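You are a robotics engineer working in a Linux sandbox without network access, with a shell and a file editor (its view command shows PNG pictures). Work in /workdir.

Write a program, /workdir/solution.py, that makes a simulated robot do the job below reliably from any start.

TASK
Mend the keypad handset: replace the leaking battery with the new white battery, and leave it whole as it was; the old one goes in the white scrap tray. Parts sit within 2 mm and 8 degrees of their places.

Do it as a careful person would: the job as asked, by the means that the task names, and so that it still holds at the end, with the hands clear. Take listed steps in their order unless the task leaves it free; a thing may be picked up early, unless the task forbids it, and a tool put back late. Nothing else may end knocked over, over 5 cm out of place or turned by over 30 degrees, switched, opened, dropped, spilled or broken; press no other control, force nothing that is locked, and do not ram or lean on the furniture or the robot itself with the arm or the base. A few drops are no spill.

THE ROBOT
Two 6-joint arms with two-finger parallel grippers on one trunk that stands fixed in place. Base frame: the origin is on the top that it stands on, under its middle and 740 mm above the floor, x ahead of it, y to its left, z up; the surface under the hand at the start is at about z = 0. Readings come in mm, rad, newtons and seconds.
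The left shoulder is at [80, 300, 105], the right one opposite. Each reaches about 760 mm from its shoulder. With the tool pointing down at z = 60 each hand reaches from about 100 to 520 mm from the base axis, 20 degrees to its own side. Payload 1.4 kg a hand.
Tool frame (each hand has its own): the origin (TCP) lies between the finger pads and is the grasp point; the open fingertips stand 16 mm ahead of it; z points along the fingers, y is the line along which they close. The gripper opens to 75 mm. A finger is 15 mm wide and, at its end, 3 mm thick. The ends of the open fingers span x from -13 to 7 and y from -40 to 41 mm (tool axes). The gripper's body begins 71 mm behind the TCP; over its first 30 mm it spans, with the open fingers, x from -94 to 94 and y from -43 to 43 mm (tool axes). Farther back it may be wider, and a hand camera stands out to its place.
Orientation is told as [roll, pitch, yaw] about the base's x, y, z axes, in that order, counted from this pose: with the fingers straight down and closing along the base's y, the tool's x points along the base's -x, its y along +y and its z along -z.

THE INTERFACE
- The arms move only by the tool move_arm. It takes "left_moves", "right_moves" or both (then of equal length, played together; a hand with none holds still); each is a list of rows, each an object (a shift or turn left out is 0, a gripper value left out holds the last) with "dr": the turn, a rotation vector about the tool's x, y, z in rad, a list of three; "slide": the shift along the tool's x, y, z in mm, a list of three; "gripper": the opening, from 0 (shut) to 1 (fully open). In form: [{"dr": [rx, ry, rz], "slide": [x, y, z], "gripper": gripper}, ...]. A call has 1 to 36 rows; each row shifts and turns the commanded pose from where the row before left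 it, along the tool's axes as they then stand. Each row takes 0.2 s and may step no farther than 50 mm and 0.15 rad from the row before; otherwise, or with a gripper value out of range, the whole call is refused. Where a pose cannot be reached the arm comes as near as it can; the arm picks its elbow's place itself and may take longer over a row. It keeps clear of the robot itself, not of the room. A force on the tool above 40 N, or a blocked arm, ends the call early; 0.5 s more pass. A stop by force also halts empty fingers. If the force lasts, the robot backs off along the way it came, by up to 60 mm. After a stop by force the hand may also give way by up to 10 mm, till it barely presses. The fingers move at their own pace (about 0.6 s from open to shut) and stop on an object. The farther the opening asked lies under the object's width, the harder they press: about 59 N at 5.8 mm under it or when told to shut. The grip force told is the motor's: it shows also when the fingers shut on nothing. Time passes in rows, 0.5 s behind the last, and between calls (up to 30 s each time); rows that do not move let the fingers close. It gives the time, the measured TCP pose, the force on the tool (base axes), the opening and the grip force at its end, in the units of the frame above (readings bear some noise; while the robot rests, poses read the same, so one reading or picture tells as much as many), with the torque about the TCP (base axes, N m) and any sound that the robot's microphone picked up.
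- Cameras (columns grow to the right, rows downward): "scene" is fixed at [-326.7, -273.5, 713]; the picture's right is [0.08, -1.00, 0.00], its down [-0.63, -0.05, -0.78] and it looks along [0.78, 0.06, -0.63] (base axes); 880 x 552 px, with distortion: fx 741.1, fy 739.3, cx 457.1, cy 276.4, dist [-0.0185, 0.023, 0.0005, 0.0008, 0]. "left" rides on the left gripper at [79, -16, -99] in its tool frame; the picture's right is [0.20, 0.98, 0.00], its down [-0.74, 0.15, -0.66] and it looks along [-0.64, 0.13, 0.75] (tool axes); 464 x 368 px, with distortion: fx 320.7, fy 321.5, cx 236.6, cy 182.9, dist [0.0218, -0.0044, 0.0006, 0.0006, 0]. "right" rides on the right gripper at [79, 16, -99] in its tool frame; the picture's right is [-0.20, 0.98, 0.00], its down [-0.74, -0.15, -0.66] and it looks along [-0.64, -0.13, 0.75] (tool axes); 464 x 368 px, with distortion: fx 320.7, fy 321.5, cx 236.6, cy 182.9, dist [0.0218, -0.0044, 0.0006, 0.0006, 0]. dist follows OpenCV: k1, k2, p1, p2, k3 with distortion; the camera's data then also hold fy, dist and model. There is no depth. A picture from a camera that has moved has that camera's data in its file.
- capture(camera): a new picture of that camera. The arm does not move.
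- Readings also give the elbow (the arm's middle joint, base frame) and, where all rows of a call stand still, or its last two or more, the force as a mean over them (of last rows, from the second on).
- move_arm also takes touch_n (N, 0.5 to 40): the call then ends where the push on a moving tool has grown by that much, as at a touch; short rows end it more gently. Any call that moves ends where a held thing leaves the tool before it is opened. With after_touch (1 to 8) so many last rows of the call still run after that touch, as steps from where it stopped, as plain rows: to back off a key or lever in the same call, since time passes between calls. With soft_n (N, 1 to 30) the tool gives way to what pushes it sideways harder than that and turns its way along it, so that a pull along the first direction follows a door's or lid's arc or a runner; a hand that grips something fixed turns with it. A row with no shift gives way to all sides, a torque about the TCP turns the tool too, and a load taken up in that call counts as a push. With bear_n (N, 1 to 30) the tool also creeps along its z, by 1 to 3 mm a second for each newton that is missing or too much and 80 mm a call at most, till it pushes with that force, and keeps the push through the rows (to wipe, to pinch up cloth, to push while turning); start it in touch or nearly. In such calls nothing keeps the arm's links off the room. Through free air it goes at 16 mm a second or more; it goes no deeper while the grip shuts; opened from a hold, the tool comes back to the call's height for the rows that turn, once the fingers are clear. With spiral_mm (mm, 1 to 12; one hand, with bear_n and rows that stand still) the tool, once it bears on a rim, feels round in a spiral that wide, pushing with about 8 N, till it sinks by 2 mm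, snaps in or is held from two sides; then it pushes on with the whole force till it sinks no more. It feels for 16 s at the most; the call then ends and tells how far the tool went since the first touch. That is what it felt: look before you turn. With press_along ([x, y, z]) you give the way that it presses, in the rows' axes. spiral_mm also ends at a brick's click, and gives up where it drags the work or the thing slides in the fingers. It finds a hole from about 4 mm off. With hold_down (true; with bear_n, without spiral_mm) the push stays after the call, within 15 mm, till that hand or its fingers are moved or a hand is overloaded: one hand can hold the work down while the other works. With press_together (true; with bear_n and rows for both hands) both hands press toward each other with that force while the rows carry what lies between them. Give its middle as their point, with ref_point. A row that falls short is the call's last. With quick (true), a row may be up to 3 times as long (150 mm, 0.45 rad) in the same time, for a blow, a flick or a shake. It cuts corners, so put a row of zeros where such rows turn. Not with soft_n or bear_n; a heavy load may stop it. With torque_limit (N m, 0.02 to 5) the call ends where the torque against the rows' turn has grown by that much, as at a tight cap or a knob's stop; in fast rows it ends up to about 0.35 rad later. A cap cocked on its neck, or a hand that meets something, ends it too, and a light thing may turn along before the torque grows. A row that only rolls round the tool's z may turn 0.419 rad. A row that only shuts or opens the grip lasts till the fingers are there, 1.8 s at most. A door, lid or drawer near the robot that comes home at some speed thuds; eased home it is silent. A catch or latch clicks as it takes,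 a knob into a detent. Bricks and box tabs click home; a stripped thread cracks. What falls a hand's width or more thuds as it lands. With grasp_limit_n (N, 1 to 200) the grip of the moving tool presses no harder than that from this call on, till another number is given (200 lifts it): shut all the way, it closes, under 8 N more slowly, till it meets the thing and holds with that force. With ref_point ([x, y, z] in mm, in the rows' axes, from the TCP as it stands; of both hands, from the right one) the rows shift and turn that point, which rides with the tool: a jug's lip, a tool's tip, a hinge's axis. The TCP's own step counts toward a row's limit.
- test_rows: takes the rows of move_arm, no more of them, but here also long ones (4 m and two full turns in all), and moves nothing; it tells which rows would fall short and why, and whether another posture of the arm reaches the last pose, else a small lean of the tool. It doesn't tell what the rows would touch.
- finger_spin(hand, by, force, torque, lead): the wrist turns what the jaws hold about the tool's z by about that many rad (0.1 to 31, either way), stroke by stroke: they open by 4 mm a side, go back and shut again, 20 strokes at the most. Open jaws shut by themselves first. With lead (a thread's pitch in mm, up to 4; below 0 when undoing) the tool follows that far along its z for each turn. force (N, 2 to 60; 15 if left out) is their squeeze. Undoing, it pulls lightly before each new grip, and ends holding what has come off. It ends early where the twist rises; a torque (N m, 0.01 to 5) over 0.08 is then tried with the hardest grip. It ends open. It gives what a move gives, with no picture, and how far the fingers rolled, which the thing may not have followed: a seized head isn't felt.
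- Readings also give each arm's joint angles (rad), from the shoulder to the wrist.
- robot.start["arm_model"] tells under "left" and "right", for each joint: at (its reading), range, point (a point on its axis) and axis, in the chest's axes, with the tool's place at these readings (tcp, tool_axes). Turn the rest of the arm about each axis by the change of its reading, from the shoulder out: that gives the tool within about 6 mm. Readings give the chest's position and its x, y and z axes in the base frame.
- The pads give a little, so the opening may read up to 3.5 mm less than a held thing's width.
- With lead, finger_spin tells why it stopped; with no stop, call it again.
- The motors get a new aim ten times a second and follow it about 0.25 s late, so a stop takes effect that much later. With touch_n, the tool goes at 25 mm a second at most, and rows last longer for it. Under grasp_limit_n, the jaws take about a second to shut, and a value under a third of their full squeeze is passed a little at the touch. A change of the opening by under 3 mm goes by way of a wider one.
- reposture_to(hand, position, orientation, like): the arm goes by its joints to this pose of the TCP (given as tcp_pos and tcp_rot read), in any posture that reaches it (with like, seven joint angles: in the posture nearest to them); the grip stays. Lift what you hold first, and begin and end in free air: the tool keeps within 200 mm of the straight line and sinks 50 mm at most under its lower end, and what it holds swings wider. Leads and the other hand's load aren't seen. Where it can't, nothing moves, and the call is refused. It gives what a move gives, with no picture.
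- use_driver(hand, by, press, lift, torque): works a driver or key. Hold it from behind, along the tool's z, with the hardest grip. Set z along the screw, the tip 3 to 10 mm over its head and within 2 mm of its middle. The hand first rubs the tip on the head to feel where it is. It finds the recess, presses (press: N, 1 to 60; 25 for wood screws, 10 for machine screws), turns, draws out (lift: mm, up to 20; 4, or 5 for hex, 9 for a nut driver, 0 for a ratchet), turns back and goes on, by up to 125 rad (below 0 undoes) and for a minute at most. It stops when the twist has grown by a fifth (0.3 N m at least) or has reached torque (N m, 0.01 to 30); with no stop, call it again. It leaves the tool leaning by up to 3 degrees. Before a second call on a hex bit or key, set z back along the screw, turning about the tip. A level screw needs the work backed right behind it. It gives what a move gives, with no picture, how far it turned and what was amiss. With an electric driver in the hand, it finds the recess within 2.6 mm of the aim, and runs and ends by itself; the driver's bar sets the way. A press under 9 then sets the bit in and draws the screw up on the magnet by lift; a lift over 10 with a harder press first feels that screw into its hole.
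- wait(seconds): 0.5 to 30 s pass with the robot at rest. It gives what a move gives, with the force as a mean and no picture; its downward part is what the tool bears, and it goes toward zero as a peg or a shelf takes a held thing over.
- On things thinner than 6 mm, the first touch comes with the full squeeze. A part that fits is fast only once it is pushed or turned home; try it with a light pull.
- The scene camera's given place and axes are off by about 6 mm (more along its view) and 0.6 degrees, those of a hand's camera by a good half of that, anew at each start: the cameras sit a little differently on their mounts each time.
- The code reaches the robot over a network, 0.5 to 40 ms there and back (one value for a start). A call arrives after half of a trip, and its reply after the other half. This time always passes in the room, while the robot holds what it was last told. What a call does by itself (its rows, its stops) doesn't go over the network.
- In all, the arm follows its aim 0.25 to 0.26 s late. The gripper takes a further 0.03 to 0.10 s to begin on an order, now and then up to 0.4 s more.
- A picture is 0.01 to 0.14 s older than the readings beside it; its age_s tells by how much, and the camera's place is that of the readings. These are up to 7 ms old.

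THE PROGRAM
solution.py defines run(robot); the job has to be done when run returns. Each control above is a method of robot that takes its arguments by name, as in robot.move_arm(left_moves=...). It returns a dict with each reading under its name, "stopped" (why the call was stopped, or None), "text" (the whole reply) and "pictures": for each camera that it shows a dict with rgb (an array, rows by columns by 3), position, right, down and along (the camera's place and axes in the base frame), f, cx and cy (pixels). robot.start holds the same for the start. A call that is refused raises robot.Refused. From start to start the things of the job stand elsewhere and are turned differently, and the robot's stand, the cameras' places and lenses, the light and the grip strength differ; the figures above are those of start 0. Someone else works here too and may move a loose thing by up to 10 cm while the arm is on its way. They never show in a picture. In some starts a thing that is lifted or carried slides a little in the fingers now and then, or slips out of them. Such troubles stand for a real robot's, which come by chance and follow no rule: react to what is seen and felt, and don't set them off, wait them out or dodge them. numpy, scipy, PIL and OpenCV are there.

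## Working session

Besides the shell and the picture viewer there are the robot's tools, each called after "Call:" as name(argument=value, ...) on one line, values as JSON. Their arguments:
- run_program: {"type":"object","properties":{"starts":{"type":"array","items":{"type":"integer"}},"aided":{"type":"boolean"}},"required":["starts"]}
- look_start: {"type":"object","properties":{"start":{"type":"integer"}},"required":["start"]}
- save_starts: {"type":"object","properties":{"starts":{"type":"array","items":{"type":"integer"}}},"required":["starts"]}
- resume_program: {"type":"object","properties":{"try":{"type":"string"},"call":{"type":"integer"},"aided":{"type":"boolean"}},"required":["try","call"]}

Start 0 reads:
t: 0.0
left_tcp_pos: [399.2, 294.4, 123.7]
left_tcp_rot: [-0.011, 0.004, 0.003]
left_wrist_force: [-0.6, 1.0, 0.0]
left_torque: [0.01, -0.01, 0.02]
left_finger_gap: 75.0
left_gripper_force: 0.1
left_joint angles: [0.009, 0.44, 0.0, 1.293, 1.412, 1.56, 0.012]
left_elbow: [191.0, 298.8, 344.2]
right_tcp_pos: [395.9, -295.0, 123.8]
right_tcp_rot: [0.012, 0.029, -0.003]
right_wrist_force: [0.9, -0.1, 0.3]
right_torque: [0.04, 0.0, -0.01]
right_finger_gap: 74.9
right_gripper_force: 0.1
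right_joint angles: [0.007, 0.452, 0.0, 1.278, 1.442, 1.559, 0.01]
right_elbow: [198.4, -297.2, 345.0]
chest position: [0.1, -0.1, 105.0]
chest axes: [[1.0, 0.0, 0.0], [0.0, 1.0, 0.0], [0.0, 0.0, 1.0]]
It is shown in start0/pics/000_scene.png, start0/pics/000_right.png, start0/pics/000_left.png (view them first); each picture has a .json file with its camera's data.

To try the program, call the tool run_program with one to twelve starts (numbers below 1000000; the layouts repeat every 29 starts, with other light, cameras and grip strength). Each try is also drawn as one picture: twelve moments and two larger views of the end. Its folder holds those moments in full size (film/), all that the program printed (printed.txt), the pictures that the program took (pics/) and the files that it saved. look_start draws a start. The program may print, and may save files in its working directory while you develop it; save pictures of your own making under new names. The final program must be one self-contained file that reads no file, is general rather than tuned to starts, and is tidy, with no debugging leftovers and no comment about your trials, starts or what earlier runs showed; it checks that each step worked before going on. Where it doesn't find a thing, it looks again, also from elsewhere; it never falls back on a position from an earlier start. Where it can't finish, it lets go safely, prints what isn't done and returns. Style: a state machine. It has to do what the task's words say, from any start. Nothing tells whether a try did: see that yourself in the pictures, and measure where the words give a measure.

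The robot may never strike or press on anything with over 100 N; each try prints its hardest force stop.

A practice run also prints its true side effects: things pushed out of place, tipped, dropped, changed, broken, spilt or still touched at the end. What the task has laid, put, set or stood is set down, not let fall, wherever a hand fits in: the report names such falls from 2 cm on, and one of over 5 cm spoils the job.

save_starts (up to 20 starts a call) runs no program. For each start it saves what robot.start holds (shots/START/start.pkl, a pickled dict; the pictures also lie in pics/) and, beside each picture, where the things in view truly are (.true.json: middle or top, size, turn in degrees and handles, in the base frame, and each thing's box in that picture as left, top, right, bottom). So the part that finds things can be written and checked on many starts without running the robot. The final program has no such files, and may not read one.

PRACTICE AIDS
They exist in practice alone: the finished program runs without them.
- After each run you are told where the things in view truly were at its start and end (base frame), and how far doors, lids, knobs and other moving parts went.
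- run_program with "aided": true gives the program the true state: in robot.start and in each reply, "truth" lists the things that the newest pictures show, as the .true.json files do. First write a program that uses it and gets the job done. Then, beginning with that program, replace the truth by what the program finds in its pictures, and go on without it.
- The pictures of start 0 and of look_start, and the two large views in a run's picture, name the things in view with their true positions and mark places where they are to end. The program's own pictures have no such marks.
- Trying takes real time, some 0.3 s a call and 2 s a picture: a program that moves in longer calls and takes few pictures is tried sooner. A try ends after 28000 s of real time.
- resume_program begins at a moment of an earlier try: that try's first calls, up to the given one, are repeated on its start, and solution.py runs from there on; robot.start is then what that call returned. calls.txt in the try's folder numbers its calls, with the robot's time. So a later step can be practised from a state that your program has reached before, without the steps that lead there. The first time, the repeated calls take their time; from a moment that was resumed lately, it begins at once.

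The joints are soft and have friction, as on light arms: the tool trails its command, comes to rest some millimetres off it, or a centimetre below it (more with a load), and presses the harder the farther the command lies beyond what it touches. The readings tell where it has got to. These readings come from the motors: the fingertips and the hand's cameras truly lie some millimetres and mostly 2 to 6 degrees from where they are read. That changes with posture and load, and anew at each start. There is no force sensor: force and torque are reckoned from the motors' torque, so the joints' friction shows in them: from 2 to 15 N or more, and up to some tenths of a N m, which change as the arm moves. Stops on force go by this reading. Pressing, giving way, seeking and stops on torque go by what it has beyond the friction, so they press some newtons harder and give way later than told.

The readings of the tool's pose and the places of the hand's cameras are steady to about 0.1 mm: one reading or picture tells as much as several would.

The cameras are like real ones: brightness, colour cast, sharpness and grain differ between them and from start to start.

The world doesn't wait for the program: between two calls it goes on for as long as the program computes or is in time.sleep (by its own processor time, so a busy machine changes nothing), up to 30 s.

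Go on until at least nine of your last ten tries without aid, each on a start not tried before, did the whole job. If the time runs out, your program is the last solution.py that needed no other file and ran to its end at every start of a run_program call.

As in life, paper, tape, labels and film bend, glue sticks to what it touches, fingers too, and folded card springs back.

```bash
cd /workdir && ls -laR . | head -50 && cat start0/pics/*.json && nproc && free -g && python3 -V
```

```text
.:
total 16
drwxr-xr-x  4 agent agent 4096 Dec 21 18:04 .
drwxr-xr-x 22 root  root  4096 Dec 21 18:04 ..
drwxr-xr-x  2 agent agent 4096 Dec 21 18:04 pics
drwxr-xr-x  3 agent agent 4096 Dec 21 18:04 start0

./pics:
total 8
drwxr-xr-x 2 agent agent 4096 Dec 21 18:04 .
drwxr-xr-x 4 agent agent 4096 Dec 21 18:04 ..

./start0:
total 12
drwxr-xr-x 3 agent agent 4096 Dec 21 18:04 .
drwxr-xr-x 4 agent agent 4096 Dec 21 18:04 ..
drwxr-xr-x 2 agent agent 4096 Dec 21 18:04 pics

./start0/pics:
total 992
drwxr-xr-x 2 agent agent   4096 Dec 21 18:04 .
drwxr-xr-x 3 agent agent   4096 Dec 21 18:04 ..
-rw-r--r-- 1 agent agent    273 Jan  1  1970 000_left.json
-rw-r--r-- 1 agent agent 185300 Jan  1  1970 000_left.png
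-rw-r--r-- 1 agent agent    274 Jan  1  1970 000_right.json
-rw-r--r-- 1 agent agent 198903 Jan  1  1970 000_right.png
-rw-r--r-- 1 agent agent    273 Jan  1  1970 000_scene.json
-rw-r--r-- 1 agent agent 605646 Jan  1  1970 000_scene.png
{"position": [321.0, 278.3, 223.6], "right": [-0.2064, 0.9784, -0.0099], "down": [0.7404, 0.1629, 0.6522], "along": [0.6396, 0.1273, -0.758], "f": 320.7, "cx": 236.6, "cy": 182.9, "fy": 321.5, "dist": [0.0218, -0.0044, 0.0006, 0.0006, 0], "model": "radial", "age_s": 0.046}{"position": [319.2, -279.8, 225.8], "right": [0.2054, 0.9787, 0.0055], "down": [0.758, -0.1626, 0.6316], "along": [0.6191, -0.1256, -0.7752], "f": 320.7, "cx": 236.6, "cy": 182.9, "fy": 321.5, "dist": [0.0218, -0.0044, 0.0006, 0.0006, 0], "model": "radial", "age_s": 0.027}{"position": [-326.7, -273.5, 713.0], "right": [0.0779, -0.997, 0.0], "down": [-0.6258, -0.0489, -0.7784], "along": [0.7761, 0.0607, -0.6277], "f": 741.1, "cx": 457.1, "cy": 276.4, "fy": 739.3, "dist": [-0.0185, 0.023, 0.0005, 0.0008, 0], "model": "radial", "age_s": 0.015}2
               total        used        free      shared  buff/cache   available
Mem:               3           0           3           0           0           3
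Swap:              0           0           0
Python 3.13.15
```

View /workdir/start0/pics/000_scene.png

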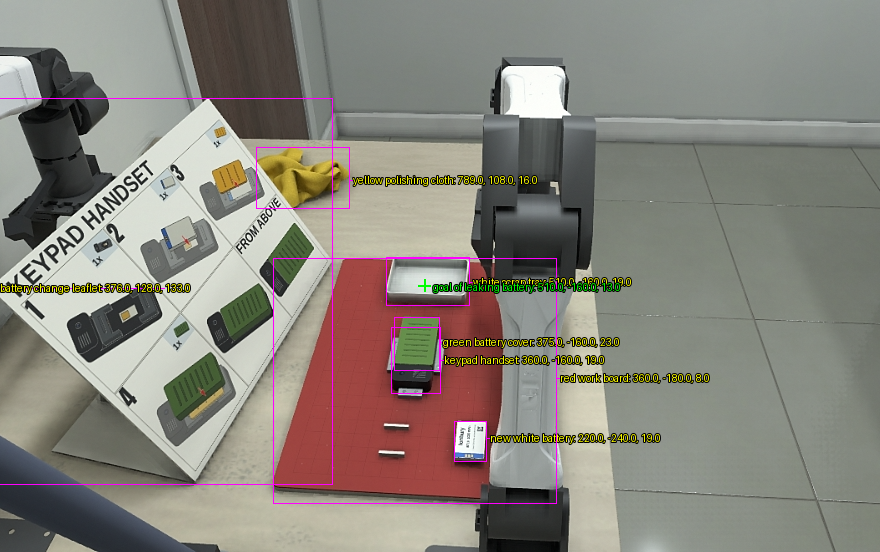

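View /workdir/start0/pics/000_right.png

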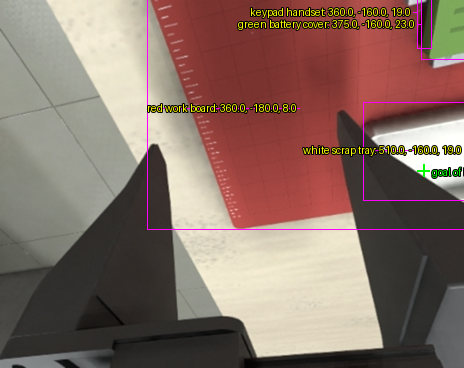

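View /workdir/start0/pics/000_left.png

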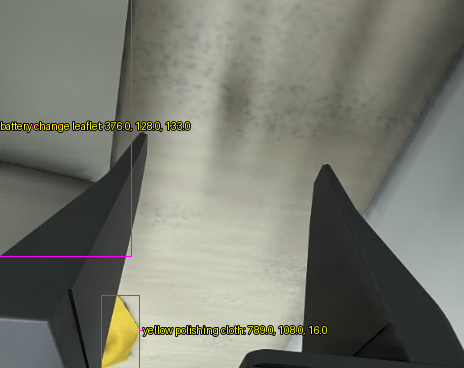

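Call:
save_starts(starts=[0,1,2,3,4,5,6,7,8,9,10,11,12,13,14,15,16,17,18,19])

```text
shots/0: start.pkl, pics/000_scene.true.json, pics/000_right.true.json, pics/000_left.true.json
shots/1: start.pkl, pics/000_scene.true.json, pics/000_right.true.json, pics/000_left.true.json
shots/2: start.pkl, pics/000_scene.true.json, pics/000_right.true.json, pics/000_left.true.json
shots/3: start.pkl, pics/000_scene.true.json, pics/000_right.true.json, pics/000_left.true.json
shots/4: start.pkl, pics/000_scene.true.json, pics/000_right.true.json, pics/000_left.true.json
shots/5: start.pkl, pics/000_scene.true.json, pics/000_right.true.json, pics/000_left.true.json
shots/6: start.pkl, pics/000_scene.true.json, pics/000_right.true.json, pics/000_left.true.json
shots/7: start.pkl, pics/000_scene.true.json, pics/000_right.true.json, pics/000_left.true.json
shots/8: start.pkl, pics/000_scene.true.json, pics/000_right.true.json, pics/000_left.true.json
shots/9: start.pkl, pics/000_scene.true.json, pics/000_right.true.json, pics/000_left.true.json
shots/10: start.pkl, pics/000_scene.true.json, pics/000_right.true.json, pics/000_left.true.json
shots/11: start.pkl, pics/000_scene.true.json, pics/000_right.true.json, pics/000_left.true.json
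shots/12: start.pkl, pics/000_scene.true.json, pics/000_right.true.json, pics/000_left.true.json
shots/13: start.pkl, pics/000_scene.true.json, pics/000_right.true.json, pics/000_left.true.json
shots/14: start.pkl, pics/000_scene.true.json, pics/000_right.true.json, pics/000_left.true.json
shots/15: start.pkl, pics/000_scene.true.json, pics/000_right.true.json, pics/000_left.true.json
shots/16: start.pkl, pics/000_scene.true.json, pics/000_right.true.json, pics/000_left.true.json
shots/17: start.pkl, pics/000_scene.true.json, pics/000_right.true.json, pics/000_left.true.json
shots/18: start.pkl, pics/000_scene.true.json, pics/000_right.true.json, pics/000_left.true.json
shots/19: start.pkl, pics/000_scene.true.json, pics/000_right.true.json, pics/000_left.true.json
```

```bash
cd /workdir && ls -R shots | head -40; cat shots/0/pics/*.true.json; pip list 2>/dev/null
```

```text
shots:
0
1
10
11
12
13
14
15
16
17
18
19
2
3
4
5
6
7
8
9

shots/0:
pics
start.pkl

shots/0/pics:
000_left.json
000_left.png
000_left.true.json
000_right.json
000_right.png
000_right.true.json
000_scene.json
000_scene.png
000_scene.true.json

shots/1:
pics
start.pkl
{"time_s": 0.0, "things": [{"name": "new white battery", "centre": [220.0, -240.0, 19.0], "size": [53.0, 34.0, 6.0], "yaw": 0.0, "tilt": 0, "foot_top_z": [16.0, 22.0]}, {"name": "green battery cover", "centre": [375.0, -160.0, 23.0], "size": [90.0, 50.0, 11.0], "yaw": 0.0, "tilt": 0, "foot_top_z": [17.0, 29.0]}, {"name": "scrap", "top": [510.0, -160.0, 13.0], "size": [79.0, 109.0], "yaw": 0.0}, {"name": "red work board", "centre": [360.0, -180.0, 8.0], "size": [420.0, 320.0, 16.0], "yaw": 0.0, "tilt": 0, "foot_top_z": [0.0, 16.0]}, {"name": "keypad handset", "centre": [360.0, -160.0, 19.0], "size": [120.0, 50.0, 20.0], "yaw": 0.0, "tilt":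 0, "foot_top_z": [9.0, 29.0]}, {"name": "battery change leaflet", "centre": [376.0, 128.0, 133.0], "size": [420.0, 193.0, 265.0], "yaw": -10.0, "tilt": 0, "foot_top_z": [0.0, 265.0], "box": [-1, -9, 131, 256]}, {"name": "white scrap tray", "centre": [510.0, -160.0, 19.0], "size": [85.0, 115.0, 20.0], "yaw": 0.0, "tilt": 0, "foot_top_z": [9.0, 29.0]}, {"name": "yellow polishing cloth", "centre": [789.0, 108.0, 16.0], "corners": [[767.0, 32.0, 40.0], [881.0, 62.0, 2.0], [861.0, 204.0, 8.0], [672.0, 188.0, 3.0]], "top_z": 56.0, "box": [101, 295, 139, 369]}]}{"time_s": 0.0, "things": [{"name": "new white battery", "centre": [220.0, -240.0, 19.0], "size": [53.0, 34.0, 6.0], "yaw": 0.0, "tilt": 0, "foot_top_z": [16.0, 22.0]}, {"name": "green battery cover", "centre": [375.0, -160.0, 23.0], "size": [90.0, 50.0, 11.0], "yaw": 0.0, "tilt": 0, "foot_top_z": [17.0, 29.0], "box": [421, -9, 475, 59]}, {"name": "scrap", "top": [510.0, -160.0, 13.0], "size": [79.0, 109.0], "yaw": 0.0}, {"name": "red work board", "centre": [360.0, -180.0, 8.0], "size": [420.0, 320.0, 16.0], "yaw": 0.0, "tilt": 0, "foot_top_z": [0.0, 16.0], "box": [147, -9, 475, 229]}, {"name": "keypad handset", "centre": [360.0, -160.0, 19.0], "size": [120.0, 50.0, 20.0], "yaw": 0.0, "tilt": 0, "foot_top_z": [9.0, 29.0], "box": [417, -9, 431, 48]}, {"name": "battery change leaflet", "centre": [376.0, 128.0, 133.0], "size": [420.0, 193.0, 265.0], "yaw": -10.0, "tilt": 0, "foot_top_z": [0.0, 265.0]}, {"name": "white scrap tray", "centre": [510.0, -160.0, 19.0], "size": [85.0, 115.0, 20.0], "yaw": 0.0, "tilt": 0, "foot_top_z": [9.0, 29.0], "box": [363, 102, 474, 200]}, {"name": "yellow polishing cloth", "centre": [789.0, 108.0, 16.0], "corners": [[767.0, 32.0, 40.0], [881.0, 62.0, 2.0], [861.0, 204.0, 8.0], [672.0, 188.0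, 3.0]], "top_z": 56.0}]}{"time_s": 0.0, "things": [{"name": "new white battery", "centre": [220.0, -240.0, 19.0], "size": [53.0, 34.0, 6.0], "yaw": 0.0, "tilt": 0, "foot_top_z": [16.0, 22.0], "box": [454, 421, 486, 461]}, {"name": "green battery cover", "centre": [375.0, -160.0, 23.0], "size": [90.0, 50.0, 11.0], "yaw": 0.0, "tilt": 0, "foot_top_z": [17.0, 29.0], "box": [394, 317, 439, 370]}, {"name": "scrap", "top": [510.0, -160.0, 13.0], "size": [79.0, 109.0], "yaw": 0.0}, {"name": "red work board", "centre": [360.0, -180.0, 8.0], "size": [420.0, 320.0, 16.0], "yaw": 0.0, "tilt": 0, "foot_top_z": [0.0, 16.0], "box": [273, 258, 556, 503]}, {"name": "keypad handset", "centre": [360.0, -160.0, 19.0], "size": [120.0, 50.0, 20.0], "yaw": 0.0, "tilt": 0, "foot_top_z": [9.0, 29.0], "box": [391, 327, 440, 393]}, {"name": "battery change leaflet", "centre": [376.0, 128.0, 133.0], "size": [420.0, 193.0, 265.0], "yaw": -10.0, "tilt": 0, "foot_top_z": [0.0, 265.0], "box": [-4, 98, 332, 484]}, {"name": "white scrap tray", "centre": [510.0, -160.0, 19.0], "size": [85.0, 115.0, 20.0], "yaw": 0.0, "tilt": 0, "foot_top_z": [9.0, 29.0], "box": [386, 257, 469, 305]}, {"name": "yellow polishing cloth", "centre": [789.0, 108.0, 16.0], "corners": [[767.0, 32.0, 40.0], [881.0, 62.0, 2.0], [861.0, 204.0, 8.0], [672.0, 188.0, 3.0]], "top_z": 56.0, "box": [256, 147, 349, 208]}]}
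```

Call:
save_starts(starts=[20,21,22,23,24,25,26,27,28,29,30,31,32,33,34,35,36,37,38,39])

```text
shots/20: start.pkl, pics/000_scene.true.json, pics/000_right.true.json, pics/000_left.true.json
shots/21: start.pkl, pics/000_scene.true.json, pics/000_right.true.json, pics/000_left.true.json
shots/22: start.pkl, pics/000_scene.true.json, pics/000_right.true.json, pics/000_left.true.json
shots/23: start.pkl, pics/000_scene.true.json, pics/000_right.true.json, pics/000_left.true.json
shots/24: start.pkl, pics/000_scene.true.json, pics/000_right.true.json, pics/000_left.true.json
shots/25: start.pkl, pics/000_scene.true.json, pics/000_right.true.json, pics/000_left.true.json
shots/26: start.pkl, pics/000_scene.true.json, pics/000_right.true.json, pics/000_left.true.json
shots/27: start.pkl, pics/000_scene.true.json, pics/000_right.true.json, pics/000_left.true.json
shots/28: start.pkl, pics/000_scene.true.json, pics/000_right.true.json, pics/000_left.true.json
shots/29: start.pkl, pics/000_scene.true.json, pics/000_right.true.json, pics/000_left.true.json
shots/30: start.pkl, pics/000_scene.true.json, pics/000_right.true.json, pics/000_left.true.json
shots/31: start.pkl, pics/000_scene.true.json, pics/000_right.true.json, pics/000_left.true.json
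shots/32: start.pkl, pics/000_scene.true.json, pics/000_right.true.json, pics/000_left.true.json
shots/33: start.pkl, pics/000_scene.true.json, pics/000_right.true.json, pics/000_left.true.json
shots/34: start.pkl, pics/000_scene.true.json, pics/000_right.true.json, pics/000_left.true.json
shots/35: start.pkl, pics/000_scene.true.json, pics/000_right.true.json, pics/000_left.true.json
shots/36: start.pkl, pics/000_scene.true.json, pics/000_right.true.json, pics/000_left.true.json
shots/37: start.pkl, pics/000_scene.true.json, pics/000_right.true.json, pics/000_left.true.json
shots/38: start.pkl, pics/000_scene.true.json, pics/000_right.true.json, pics/000_left.true.json
shots/39: start.pkl, pics/000_scene.true.json, pics/000_right.true.json, pics/000_left.true.json
```

```bash
cd /workdir && python3 -c "
import json,pickle
for s in range(40):
    d=json.load(open(f'shots/{s}/pics/000_scene.true.json'))
    print(s, ' | '.join(f\"{t['name'][:18]} {[int(v) for v in t.get('centre',t.get('top'))]} {t.get('yaw')}\" for t in d['things'] if t['name']!='scrap'))
d=pickle.load(open('shots/0/start.pkl','rb'))
for k,v in d.items():
    if k!='pictures': print(k,v)
print({k:(v if k!='rgb' else v.shape) for k,v in d['pictures']['scene'].items()})
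import numpy, scipy, cv2, PIL
print(numpy.__version__, scipy.__version__, cv2.__version__)
"

```

```text
0 new white battery [220, -240, 19] 0.0 | green battery cove [375, -160, 23] 0.0 | red work board [360, -180, 8] 0.0 | keypad handset [360, -160, 19] 0.0 | battery change lea [376, 128, 133] -10.0 | white scrap tray [510, -160, 19] 0.0 | yellow polishing c [789, 108, 16] None
1 new white battery [220, -240, 19] 0.0 | green battery cove [375, -160, 23] 0.0 | red work board [360, -180, 8] 0.0 | keypad handset [360, -160, 19] 0.0 | white scrap tray [510, -160, 19] 0.0 | battery change lea [295, 110, 133] 3.0
2 new white battery [220, -240, 19] 0.0 | green battery cove [375, -160, 23] 0.0 | battery change lea [404, 148, 133] 0.0 | red work board [360, -180, 8] 0.0 | keypad handset [360, -160, 19] 0.0 | white scrap tray [510, -160, 19] 0.0 | yellow polishing c [789, 108, 16] None
3 new white battery [220, -240, 19] 0.0 | green battery cove [375, -160, 23] 0.0 | battery change lea [395, 154, 133] -8.0 | red work board [360, -180, 8] 0.0 | keypad handset [360, -160, 19] 0.0 | white scrap tray [510, -160, 19] 0.0 | yellow polishing c [789, 108, 16] None
4 new white battery [220, -240, 19] 0.0 | green battery cove [375, -160, 23] 0.0 | red work board [360, -180, 8] 0.0 | keypad handset [360, -160, 19] 0.0 | white scrap tray [510, -160, 19] 0.0 | battery change lea [318, 117, 133] -6.0 | yellow polishing c [789, 108, 16] None
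5 new white battery [220, -240, 19] 0.0 | green battery cove [375, -160, 23] 0.0 | battery change lea [383, 165, 133] 4.0 | red work board [360, -180, 8] 0.0 | keypad handset [360, -160, 19] 0.0 | white scrap tray [510, -160, 19] 0.0 | yellow polishing c [789, 108, 16] None
6 new white battery [220, -240, 19] 0.0 | green battery cove [375, -160, 23] 0.0 | red work board [360, -180, 8] 0.0 | battery change lea [405, 168, 133] -6.0 | keypad handset [360, -160, 19] 0.0 | white scrap tray [510, -160, 19] 0.0
7 new white battery [220, -240, 19] 0.0 | green battery cove [375, -160, 23] 0.0 | red work board [360, -180, 8] 0.0 | keypad handset [360, -160, 19] 0.0 | battery change lea [411, 123, 133] -6.0 | white scrap tray [510, -160, 19] 0.0 | yellow polishing c [789, 108, 16] None
8 new white battery [220, -240, 19] 0.0 | green battery cove [375, -160, 23] 0.0 | battery change lea [380, 169, 133] 2.0 | red work board [360, -180, 8] 0.0 | keypad handset [360, -160, 19] 0.0 | white scrap tray [510, -160, 19] 0.0 | yellow polishing c [789, 108, 16] None
9 new white battery [220, -240, 19] 0.0 | green battery cove [375, -160, 23] 0.0 | battery change lea [398, 142, 133] -6.0 | red work board [360, -180, 8] 0.0 | keypad handset [360, -160, 19] 0.0 | white scrap tray [510, -160, 19] 0.0
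10 new white battery [220, -240, 19] 0.0 | green battery cove [375, -160, 23] 0.0 | white scrap tray [348, -280, 19] -56.0 | red work board [360, -180, 8] 0.0 | keypad handset [360, -160, 19] 0.0 | battery change lea [328, 133, 133] 5.0 | yellow polishing c [789, 108, 16] None
11 new white battery [220, -240, 19] 0.0 | green battery cove [375, -160, 23] 0.0 | red work board [360, -180, 8] 0.0 | keypad handset [360, -160, 19] 0.0 | battery change lea [365, 125, 133] -7.0 | white scrap tray [510, -160, 19] 0.0 | grey work board [625, 70, -156] 0.0 | yellow polishing c [789, 108, 16] None
12 new white battery [220, -240, 19] 0.0 | green battery cove [375, -160, 23] 0.0 | red work board [360, -180, 8] 0.0 | keypad handset [360, -160, 19] 0.0 | battery change lea [358, 117, 133] 3.0 | white scrap tray [510, -160, 19] 0.0
13 new white battery [220, -240, 19] 0.0 | green battery cove [375, -160, 23] 0.0 | white scrap tray [357, -278, 19] -159.0 | battery change lea [342, 159, 133] 4.0 | red work board [360, -180, 8] 0.0 | keypad handset [360, -160, 19] 0.0 | yellow polishing c [789, 108, 16] None
14 new white battery [220, -240, 19] 0.0 | green battery cove [375, -160, 23] 0.0 | battery change lea [361, 148, 133] -10.0 | red work board [360, -180, 8] 0.0 | keypad handset [360, -160, 19] 0.0 | white scrap tray [510, -160, 19] 0.0 | yellow polishing c [789, 108, 16] None
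15 new white battery [220, -240, 19] 0.0 | green battery cove [375, -160, 23] 0.0 | red work board [360, -180, 8] 0.0 | keypad handset [360, -160, 19] 0.0 | battery change lea [378, 130, 133] 3.0 | white scrap tray [510, -160, 19] 0.0 | grey work board [625, 70, -156] 0.0
16 new white battery [220, -240, 19] 0.0 | green battery cove [375, -160, 23] 0.0 | red work board [360, -180, 8] 0.0 | keypad handset [360, -160, 19] 0.0 | battery change lea [343, 115, 133] 6.0 | white scrap tray [510, -160, 19] 0.0 | yellow polishing c [789, 108, 16] None
17 new white battery [220, -240, 19] 0.0 | green battery cove [375, -160, 23] 0.0 | battery change lea [387, 139, 133] 11.0 | red work board [360, -180, 8] 0.0 | keypad handset [360, -160, 19] 0.0 | white scrap tray [510, -160, 19] 0.0 | yellow polishing c [789, 108, 16] None
18 new white battery [220, -240, 19] 0.0 | green battery cove [375, -160, 23] 0.0 | red work board [360, -180, 8] 0.0 | battery change lea [341, 146, 133] 5.0 | keypad handset [360, -160, 19] 0.0 | white scrap tray [510, -160, 19] 0.0 | yellow polishing c [789, 108, 16] None
19 new white battery [220, -240, 19] 0.0 | green battery cove [375, -160, 23] 0.0 | battery change lea [342, 152, 133] 3.0 | red work board [360, -180, 8] 0.0 | keypad handset [360, -160, 19] 0.0 | white scrap tray [510, -160, 19] 0.0 | yellow polishing c [789, 108, 16] None
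20 new white battery [220, -240, 19] 0.0 | green battery cove [375, -160, 23] 0.0 | red work board [360, -180, 8] 0.0 | keypad handset [360, -160, 19] 0.0 | battery change lea [342, 134, 133] -10.0 | white scrap tray [510, -160, 19] 0.0 | yellow polishing c [789, 108, 16] None
21 new white battery [220, -240, 19] 0.0 | green battery cove [375, -160, 23] 0.0 | red work board [360, -180, 8] 0.0 | keypad handset [360, -160, 19] 0.0 | battery change lea [358, 134, 133] 8.0 | white scrap tray [510, -160, 19] 0.0 | yellow polishing c [789, 108, 16] None
22 new white battery [220, -240, 19] 0.0 | green battery cove [375, -160, 23] 0.0 | red work board [360, -180, 8] 0.0 | keypad handset [360, -160, 19] 0.0 | battery change lea [418, 146, 133] -10.0 | white scrap tray [510, -160, 19] 0.0
23 new white battery [220, -240, 19] 0.0 | green battery cove [375, -160, 23] 0.0 | red work board [360, -180, 8] 0.0 | keypad handset [360, -160, 19] 0.0 | white scrap tray [510, -160, 19] 0.0 | battery change lea [282, 122, 133] 2.0 | yellow polishing c [789, 108, 16] None
24 new white battery [220, -240, 19] 0.0 | green battery cove [375, -160, 23] 0.0 | red work board [360, -180, 8] 0.0 | battery change lea [334, 150, 133] 1.0 | keypad handset [360, -160, 19] 0.0 | white scrap tray [510, -160, 19] 0.0 | yellow polishing c [789, 108, 16] None
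25 new white battery [220, -240, 19] 0.0 | green battery cove [375, -160, 23] 0.0 | red work board [360, -180, 8] 0.0 | keypad handset [360, -160, 19] 0.0 | battery change lea [334, 115, 133] -3.0 | white scrap tray [510, -160, 19] 0.0 | grey work board [625, 70, -156] 0.0 | yellow polishing c [789, 108, 16] None
26 new white battery [220, -240, 19] 0.0 | green battery cove [375, -160, 23] 0.0 | red work board [360, -180, 8] 0.0 | keypad handset [360, -160, 19] 0.0 | battery change lea [327, 133, 133] 8.0 | white scrap tray [510, -160, 19] 0.0 | yellow polishing c [789, 108, 16] None
27 new white battery [220, -240, 19] 0.0 | green battery cove [375, -160, 23] 0.0 | battery change lea [419, 162, 133] 15.0 | red work board [360, -180, 8] 0.0 | keypad handset [360, -160, 19] 0.0 | white scrap tray [510, -160, 19] 0.0 | yellow polishing c [789, 108, 16] None
28 new white battery [220, -240, 19] 0.0 | green battery cove [375, -160, 23] 0.0 | red work board [360, -180, 8] 0.0 | keypad handset [360, -160, 19] 0.0 | battery change lea [419, 143, 133] -13.0 | white scrap tray [510, -160, 19] 0.0
29 new white battery [220, -240, 19] 0.0 | green battery cove [375, -160, 23] 0.0 | red work board [360, -180, 8] 0.0 | keypad handset [360, -160, 19] 0.0 | battery change lea [376, 128, 133] -10.0 | white scrap tray [510, -160, 19] 0.0 | yellow polishing c [789, 108, 16] None
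30 new white battery [220, -240, 19] 0.0 | green battery cove [375, -160, 23] 0.0 | red work board [360, -180, 8] 0.0 | keypad handset [360, -160, 19] 0.0 | white scrap tray [510, -160, 19] 0.0 | battery change lea [295, 110, 133] 3.0
31 new white battery [220, -240, 19] 0.0 | green battery cove [375, -160, 23] 0.0 | battery change lea [404, 148, 133] 0.0 | red work board [360, -180, 8] 0.0 | keypad handset [360, -160, 19] 0.0 | white scrap tray [510, -160, 19] 0.0 | grey work board [625, 70, -156] 0.0 | yellow polishing c [789, 108, 16] None
32 new white battery [220, -240, 19] 0.0 | green battery cove [375, -160, 23] 0.0 | battery change lea [395, 154, 133] -8.0 | red work board [360, -180, 8] 0.0 | keypad handset [360, -160, 19] 0.0 | white scrap tray [510, -160, 19] 0.0 | grey work board [625, 70, -156] 0.0 | yellow polishing c [789, 108, 16] None
33 new white battery [220, -240, 19] 0.0 | green battery cove [375, -160, 23] 0.0 | red work board [360, -180, 8] 0.0 | keypad handset [360, -160, 19] 0.0 | white scrap tray [510, -160, 19] 0.0 | battery change lea [318, 117, 133] -6.0 | yellow polishing c [789, 108, 16] None
34 new white battery [220, -240, 19] 0.0 | green battery cove [375, -160, 23] 0.0 | battery change lea [384, 164, 133] 4.0 | red work board [360, -180, 8] 0.0 | keypad handset [360, -160, 19] 0.0 | white scrap tray [510, -160, 19] 0.0 | yellow polishing c [789, 108, 16] None
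35 new white battery [220, -240, 19] 0.0 | green battery cove [375, -160, 23] 0.0 | red work board [360, -180, 8] 0.0 | battery change lea [405, 168, 133] -6.0 | keypad handset [360, -160, 19] 0.0 | white scrap tray [510, -160, 19] 0.0
36 new white battery [220, -240, 19] 0.0 | green battery cove [375, -160, 23] 0.0 | red work board [360, -180, 8] 0.0 | keypad handset [360, -160, 19] 0.0 | battery change lea [411, 123, 133] -6.0 | white scrap tray [510, -160, 19] 0.0 | grey work board [625, 70, -156] 0.0 | yellow polishing c [789, 108, 16] None
37 new white battery [220, -240, 19] 0.0 | green battery cove [375, -160, 23] 0.0 | battery change lea [380, 169, 133] 2.0 | red work board [360, -180, 8] 0.0 | keypad handset [360, -160, 19] 0.0 | white scrap tray [510, -160, 19] 0.0 | yellow polishing c [789, 108, 16] None
38 new white battery [220, -240, 19] 0.0 | green battery cove [375, -160, 23] 0.0 | battery change lea [398, 142, 133] -6.0 | red work board [360, -180, 8] 0.0 | keypad handset [360, -160, 19] 0.0 | white scrap tray [510, -160, 19] 0.0
39 new white battery [220, -240, 19] 0.0 | green battery cove [375, -160, 23] 0.0 | white scrap tray [348, -280, 19] -56.0 | red work board [360, -180, 8] 0.0 | keypad handset [360, -160, 19] 0.0 | battery change lea [328, 133, 133] 5.0 | yellow polishing c [789, 108, 16] None
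stopped None
text t: 0.0
left_tcp_pos: [399.2, 294.4, 123.7]
left_tcp_rot: [-0.011, 0.004, 0.003]
left_wrist_force: [-0.6, 1.0, 0.0]
left_torque: [0.01, -0.01, 0.02]
left_finger_gap: 75.0
left_gripper_force: 0.1
left_joint angles: [0.009, 0.44, 0.0, 1.293, 1.412, 1.56, 0.012]
left_elbow: [191.0, 298.8, 344.2]
right_tcp_pos: [395.9, -295.0, 123.8]
right_tcp_rot: [0.012, 0.029, -0.003]
right_wrist_force: [0.9, -0.1, 0.3]
right_torque: [0.04, 0.0, -0.01]
right_finger_gap: 74.9
right_gripper_force: 0.1
right_joint angles: [0.007, 0.452, 0.0, 1.278, 1.442, 1.559, 0.01]
right_elbow: [198.4, -297.2, 345.0]
chest position: [0.1, -0.1, 105.0]
chest axes: [[1.0, 0.0, 0.0], [0.0, 1.0, 0.0], [0.0, 0.0, 1.0]]
t 0.0
left_tcp_pos [399.2, 294.4, 123.7]
left_tcp_rot [-0.011, 0.004, 0.003]
left_wrist_force [-0.6, 1.0, 0.0]
left_torque [0.01, -0.01, 0.02]
left_finger_gap 75.0
left_gripper_force 0.1
left_joint angles [0.009, 0.44, 0.0, 1.293, 1.412, 1.56, 0.012]
left_elbow [191.0, 298.8, 344.2]
right_tcp_pos [395.9, -295.0, 123.8]
right_tcp_rot [0.012, 0.029, -0.003]
right_wrist_force [0.9, -0.1, 0.3]
right_torque [0.04, 0.0, -0.01]
right_finger_gap 74.9
right_gripper_force 0.1
right_joint angles [0.007, 0.452, 0.0, 1.278, 1.442, 1.559, 0.01]
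right_elbow [198.4, -297.2, 345.0]
chest position [0.1, -0.1, 105.0]
chest axes [[1.0, 0.0, 0.0], [0.0, 1.0, 0.0], [0.0, 0.0, 1.0]]
arm_model {'left': {'at': [0.00925, 0.43965, 0.0, 1.29259, 1.41197, 1.55998, 0.01239], 'range': [[-2.58309, 3.01942], [-1.53589, 2.05949], [0.0, 0.0], [0.03491, 3.05433], [-1.53589, 1.53589], [0.03491, 3.10669], [-2.05949, 2.05949]], 'point': [[60.0, 300.0, -40.9], [80.0, 299.8, 0.0], [80.0, 299.8, 0.0], [192.4, 298.8, 238.9], [443.8, 296.4, 258.8], [483.1, 296.1, 184.7], [443.5, 296.1, 149.5]], 'axis': [[0.0, 0.0, -1.0], [0.0092, 1.0, 0.0], [0.0, 0.0, 0.0], [0.0092, 1.0, 0.0], [0.0092, 1.0, 0.0], [1.0, -0.0092, -0.0027], [0.0028, 0.0108, 0.9999]], 'slides': [False, False, False, False, False, False, False], 'tcp': [399.2, 294.5, 18.6], 'tool_axes': [[-1.0, -0.0032, 0.0028], [-0.0032, 0.9999, -0.0108], [-0.0028, -0.0108, -0.9999]]}, 'right': {'at': [0.00733, 0.45291, 0.0, 1.27758, 1.44077, 1.55858, 0.01012], 'range': [[-2.58309, 3.01942], [-1.53589, 2.05949], [0.0, 0.0], [0.03491, 3.05433], [-1.53589, 1.53589], [0.03491, 3.10669], [-2.05949, 2.05949]], 'point': [[60.0, -300.0, -40.9], [80.0, -299.8, 0.0], [80.0, -299.8, 0.0], [195.5, -299.0, 237.4], [446.9, -297.1, 257.7], [484.2, -296.9, 182.6], [443.7, -296.7, 148.5]], 'axis': [[0.0, 0.0, 1.0], [-0.0074, 1.0, 0.0], [0.0, 0.0, 0.0], [-0.0074, 1.0, 0.0], [-0.0074, 1.0, 0.0], [-0.9995, -0.0074, 0.0296], [-0.0297, 0.0121, -0.9995]], 'slides': [False, False, False, False, False, False, False], 'tcp': [395.8, -295.0, 18.9], 'tool_axes': [[-0.9996, 0.0028, 0.0297], [0.0032, 0.9999, 0.012], [-0.0297, 0.0121, -0.9995]]}}
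{'position': array([-326.7, -273.5,  713. ]), 'right': array([ 0.0779, -0.997 ,  0.    ]), 'down': array([-0.6258, -0.0489, -0.7784]), 'along': array([ 0.7761,  0.0607, -0.6277]), 'f': 741.1, 'cx': 457.1, 'cy': 276.4, 'fy': 739.3, 'dist': array([-0.0185,  0.023 ,  0.0005,  0.0008,  0.    ]), 'model': 'radial', 'age_s': 0.015, 'rgb': (552, 880, 3)}
2.3.5 1.16.1 4.12.0
```

```bash
cd /workdir && mkdir -p v && python3 -c "
from PIL import Image
ims=[Image.open(f'shots/{s}/pics/000_scene.png') for s in [0,1,2,10,13,11]]
W,H=ims[0].size
M=Image.new('RGB',(W*2,H*3))
for i,im in enumerate(ims): M.paste(im,((i%2)*W,(i//2)*H))
M.save('v/m.png')
im=ims[0].crop((360,240,520,480)).resize((960,1440),Image.LANCZOS); im.save('v/c.png')
im=ims[0].crop((0,90,340,490)).resize((1190,1400),Image.LANCZOS); im.save('v/l.png')
"

```

```text
(no output)
```

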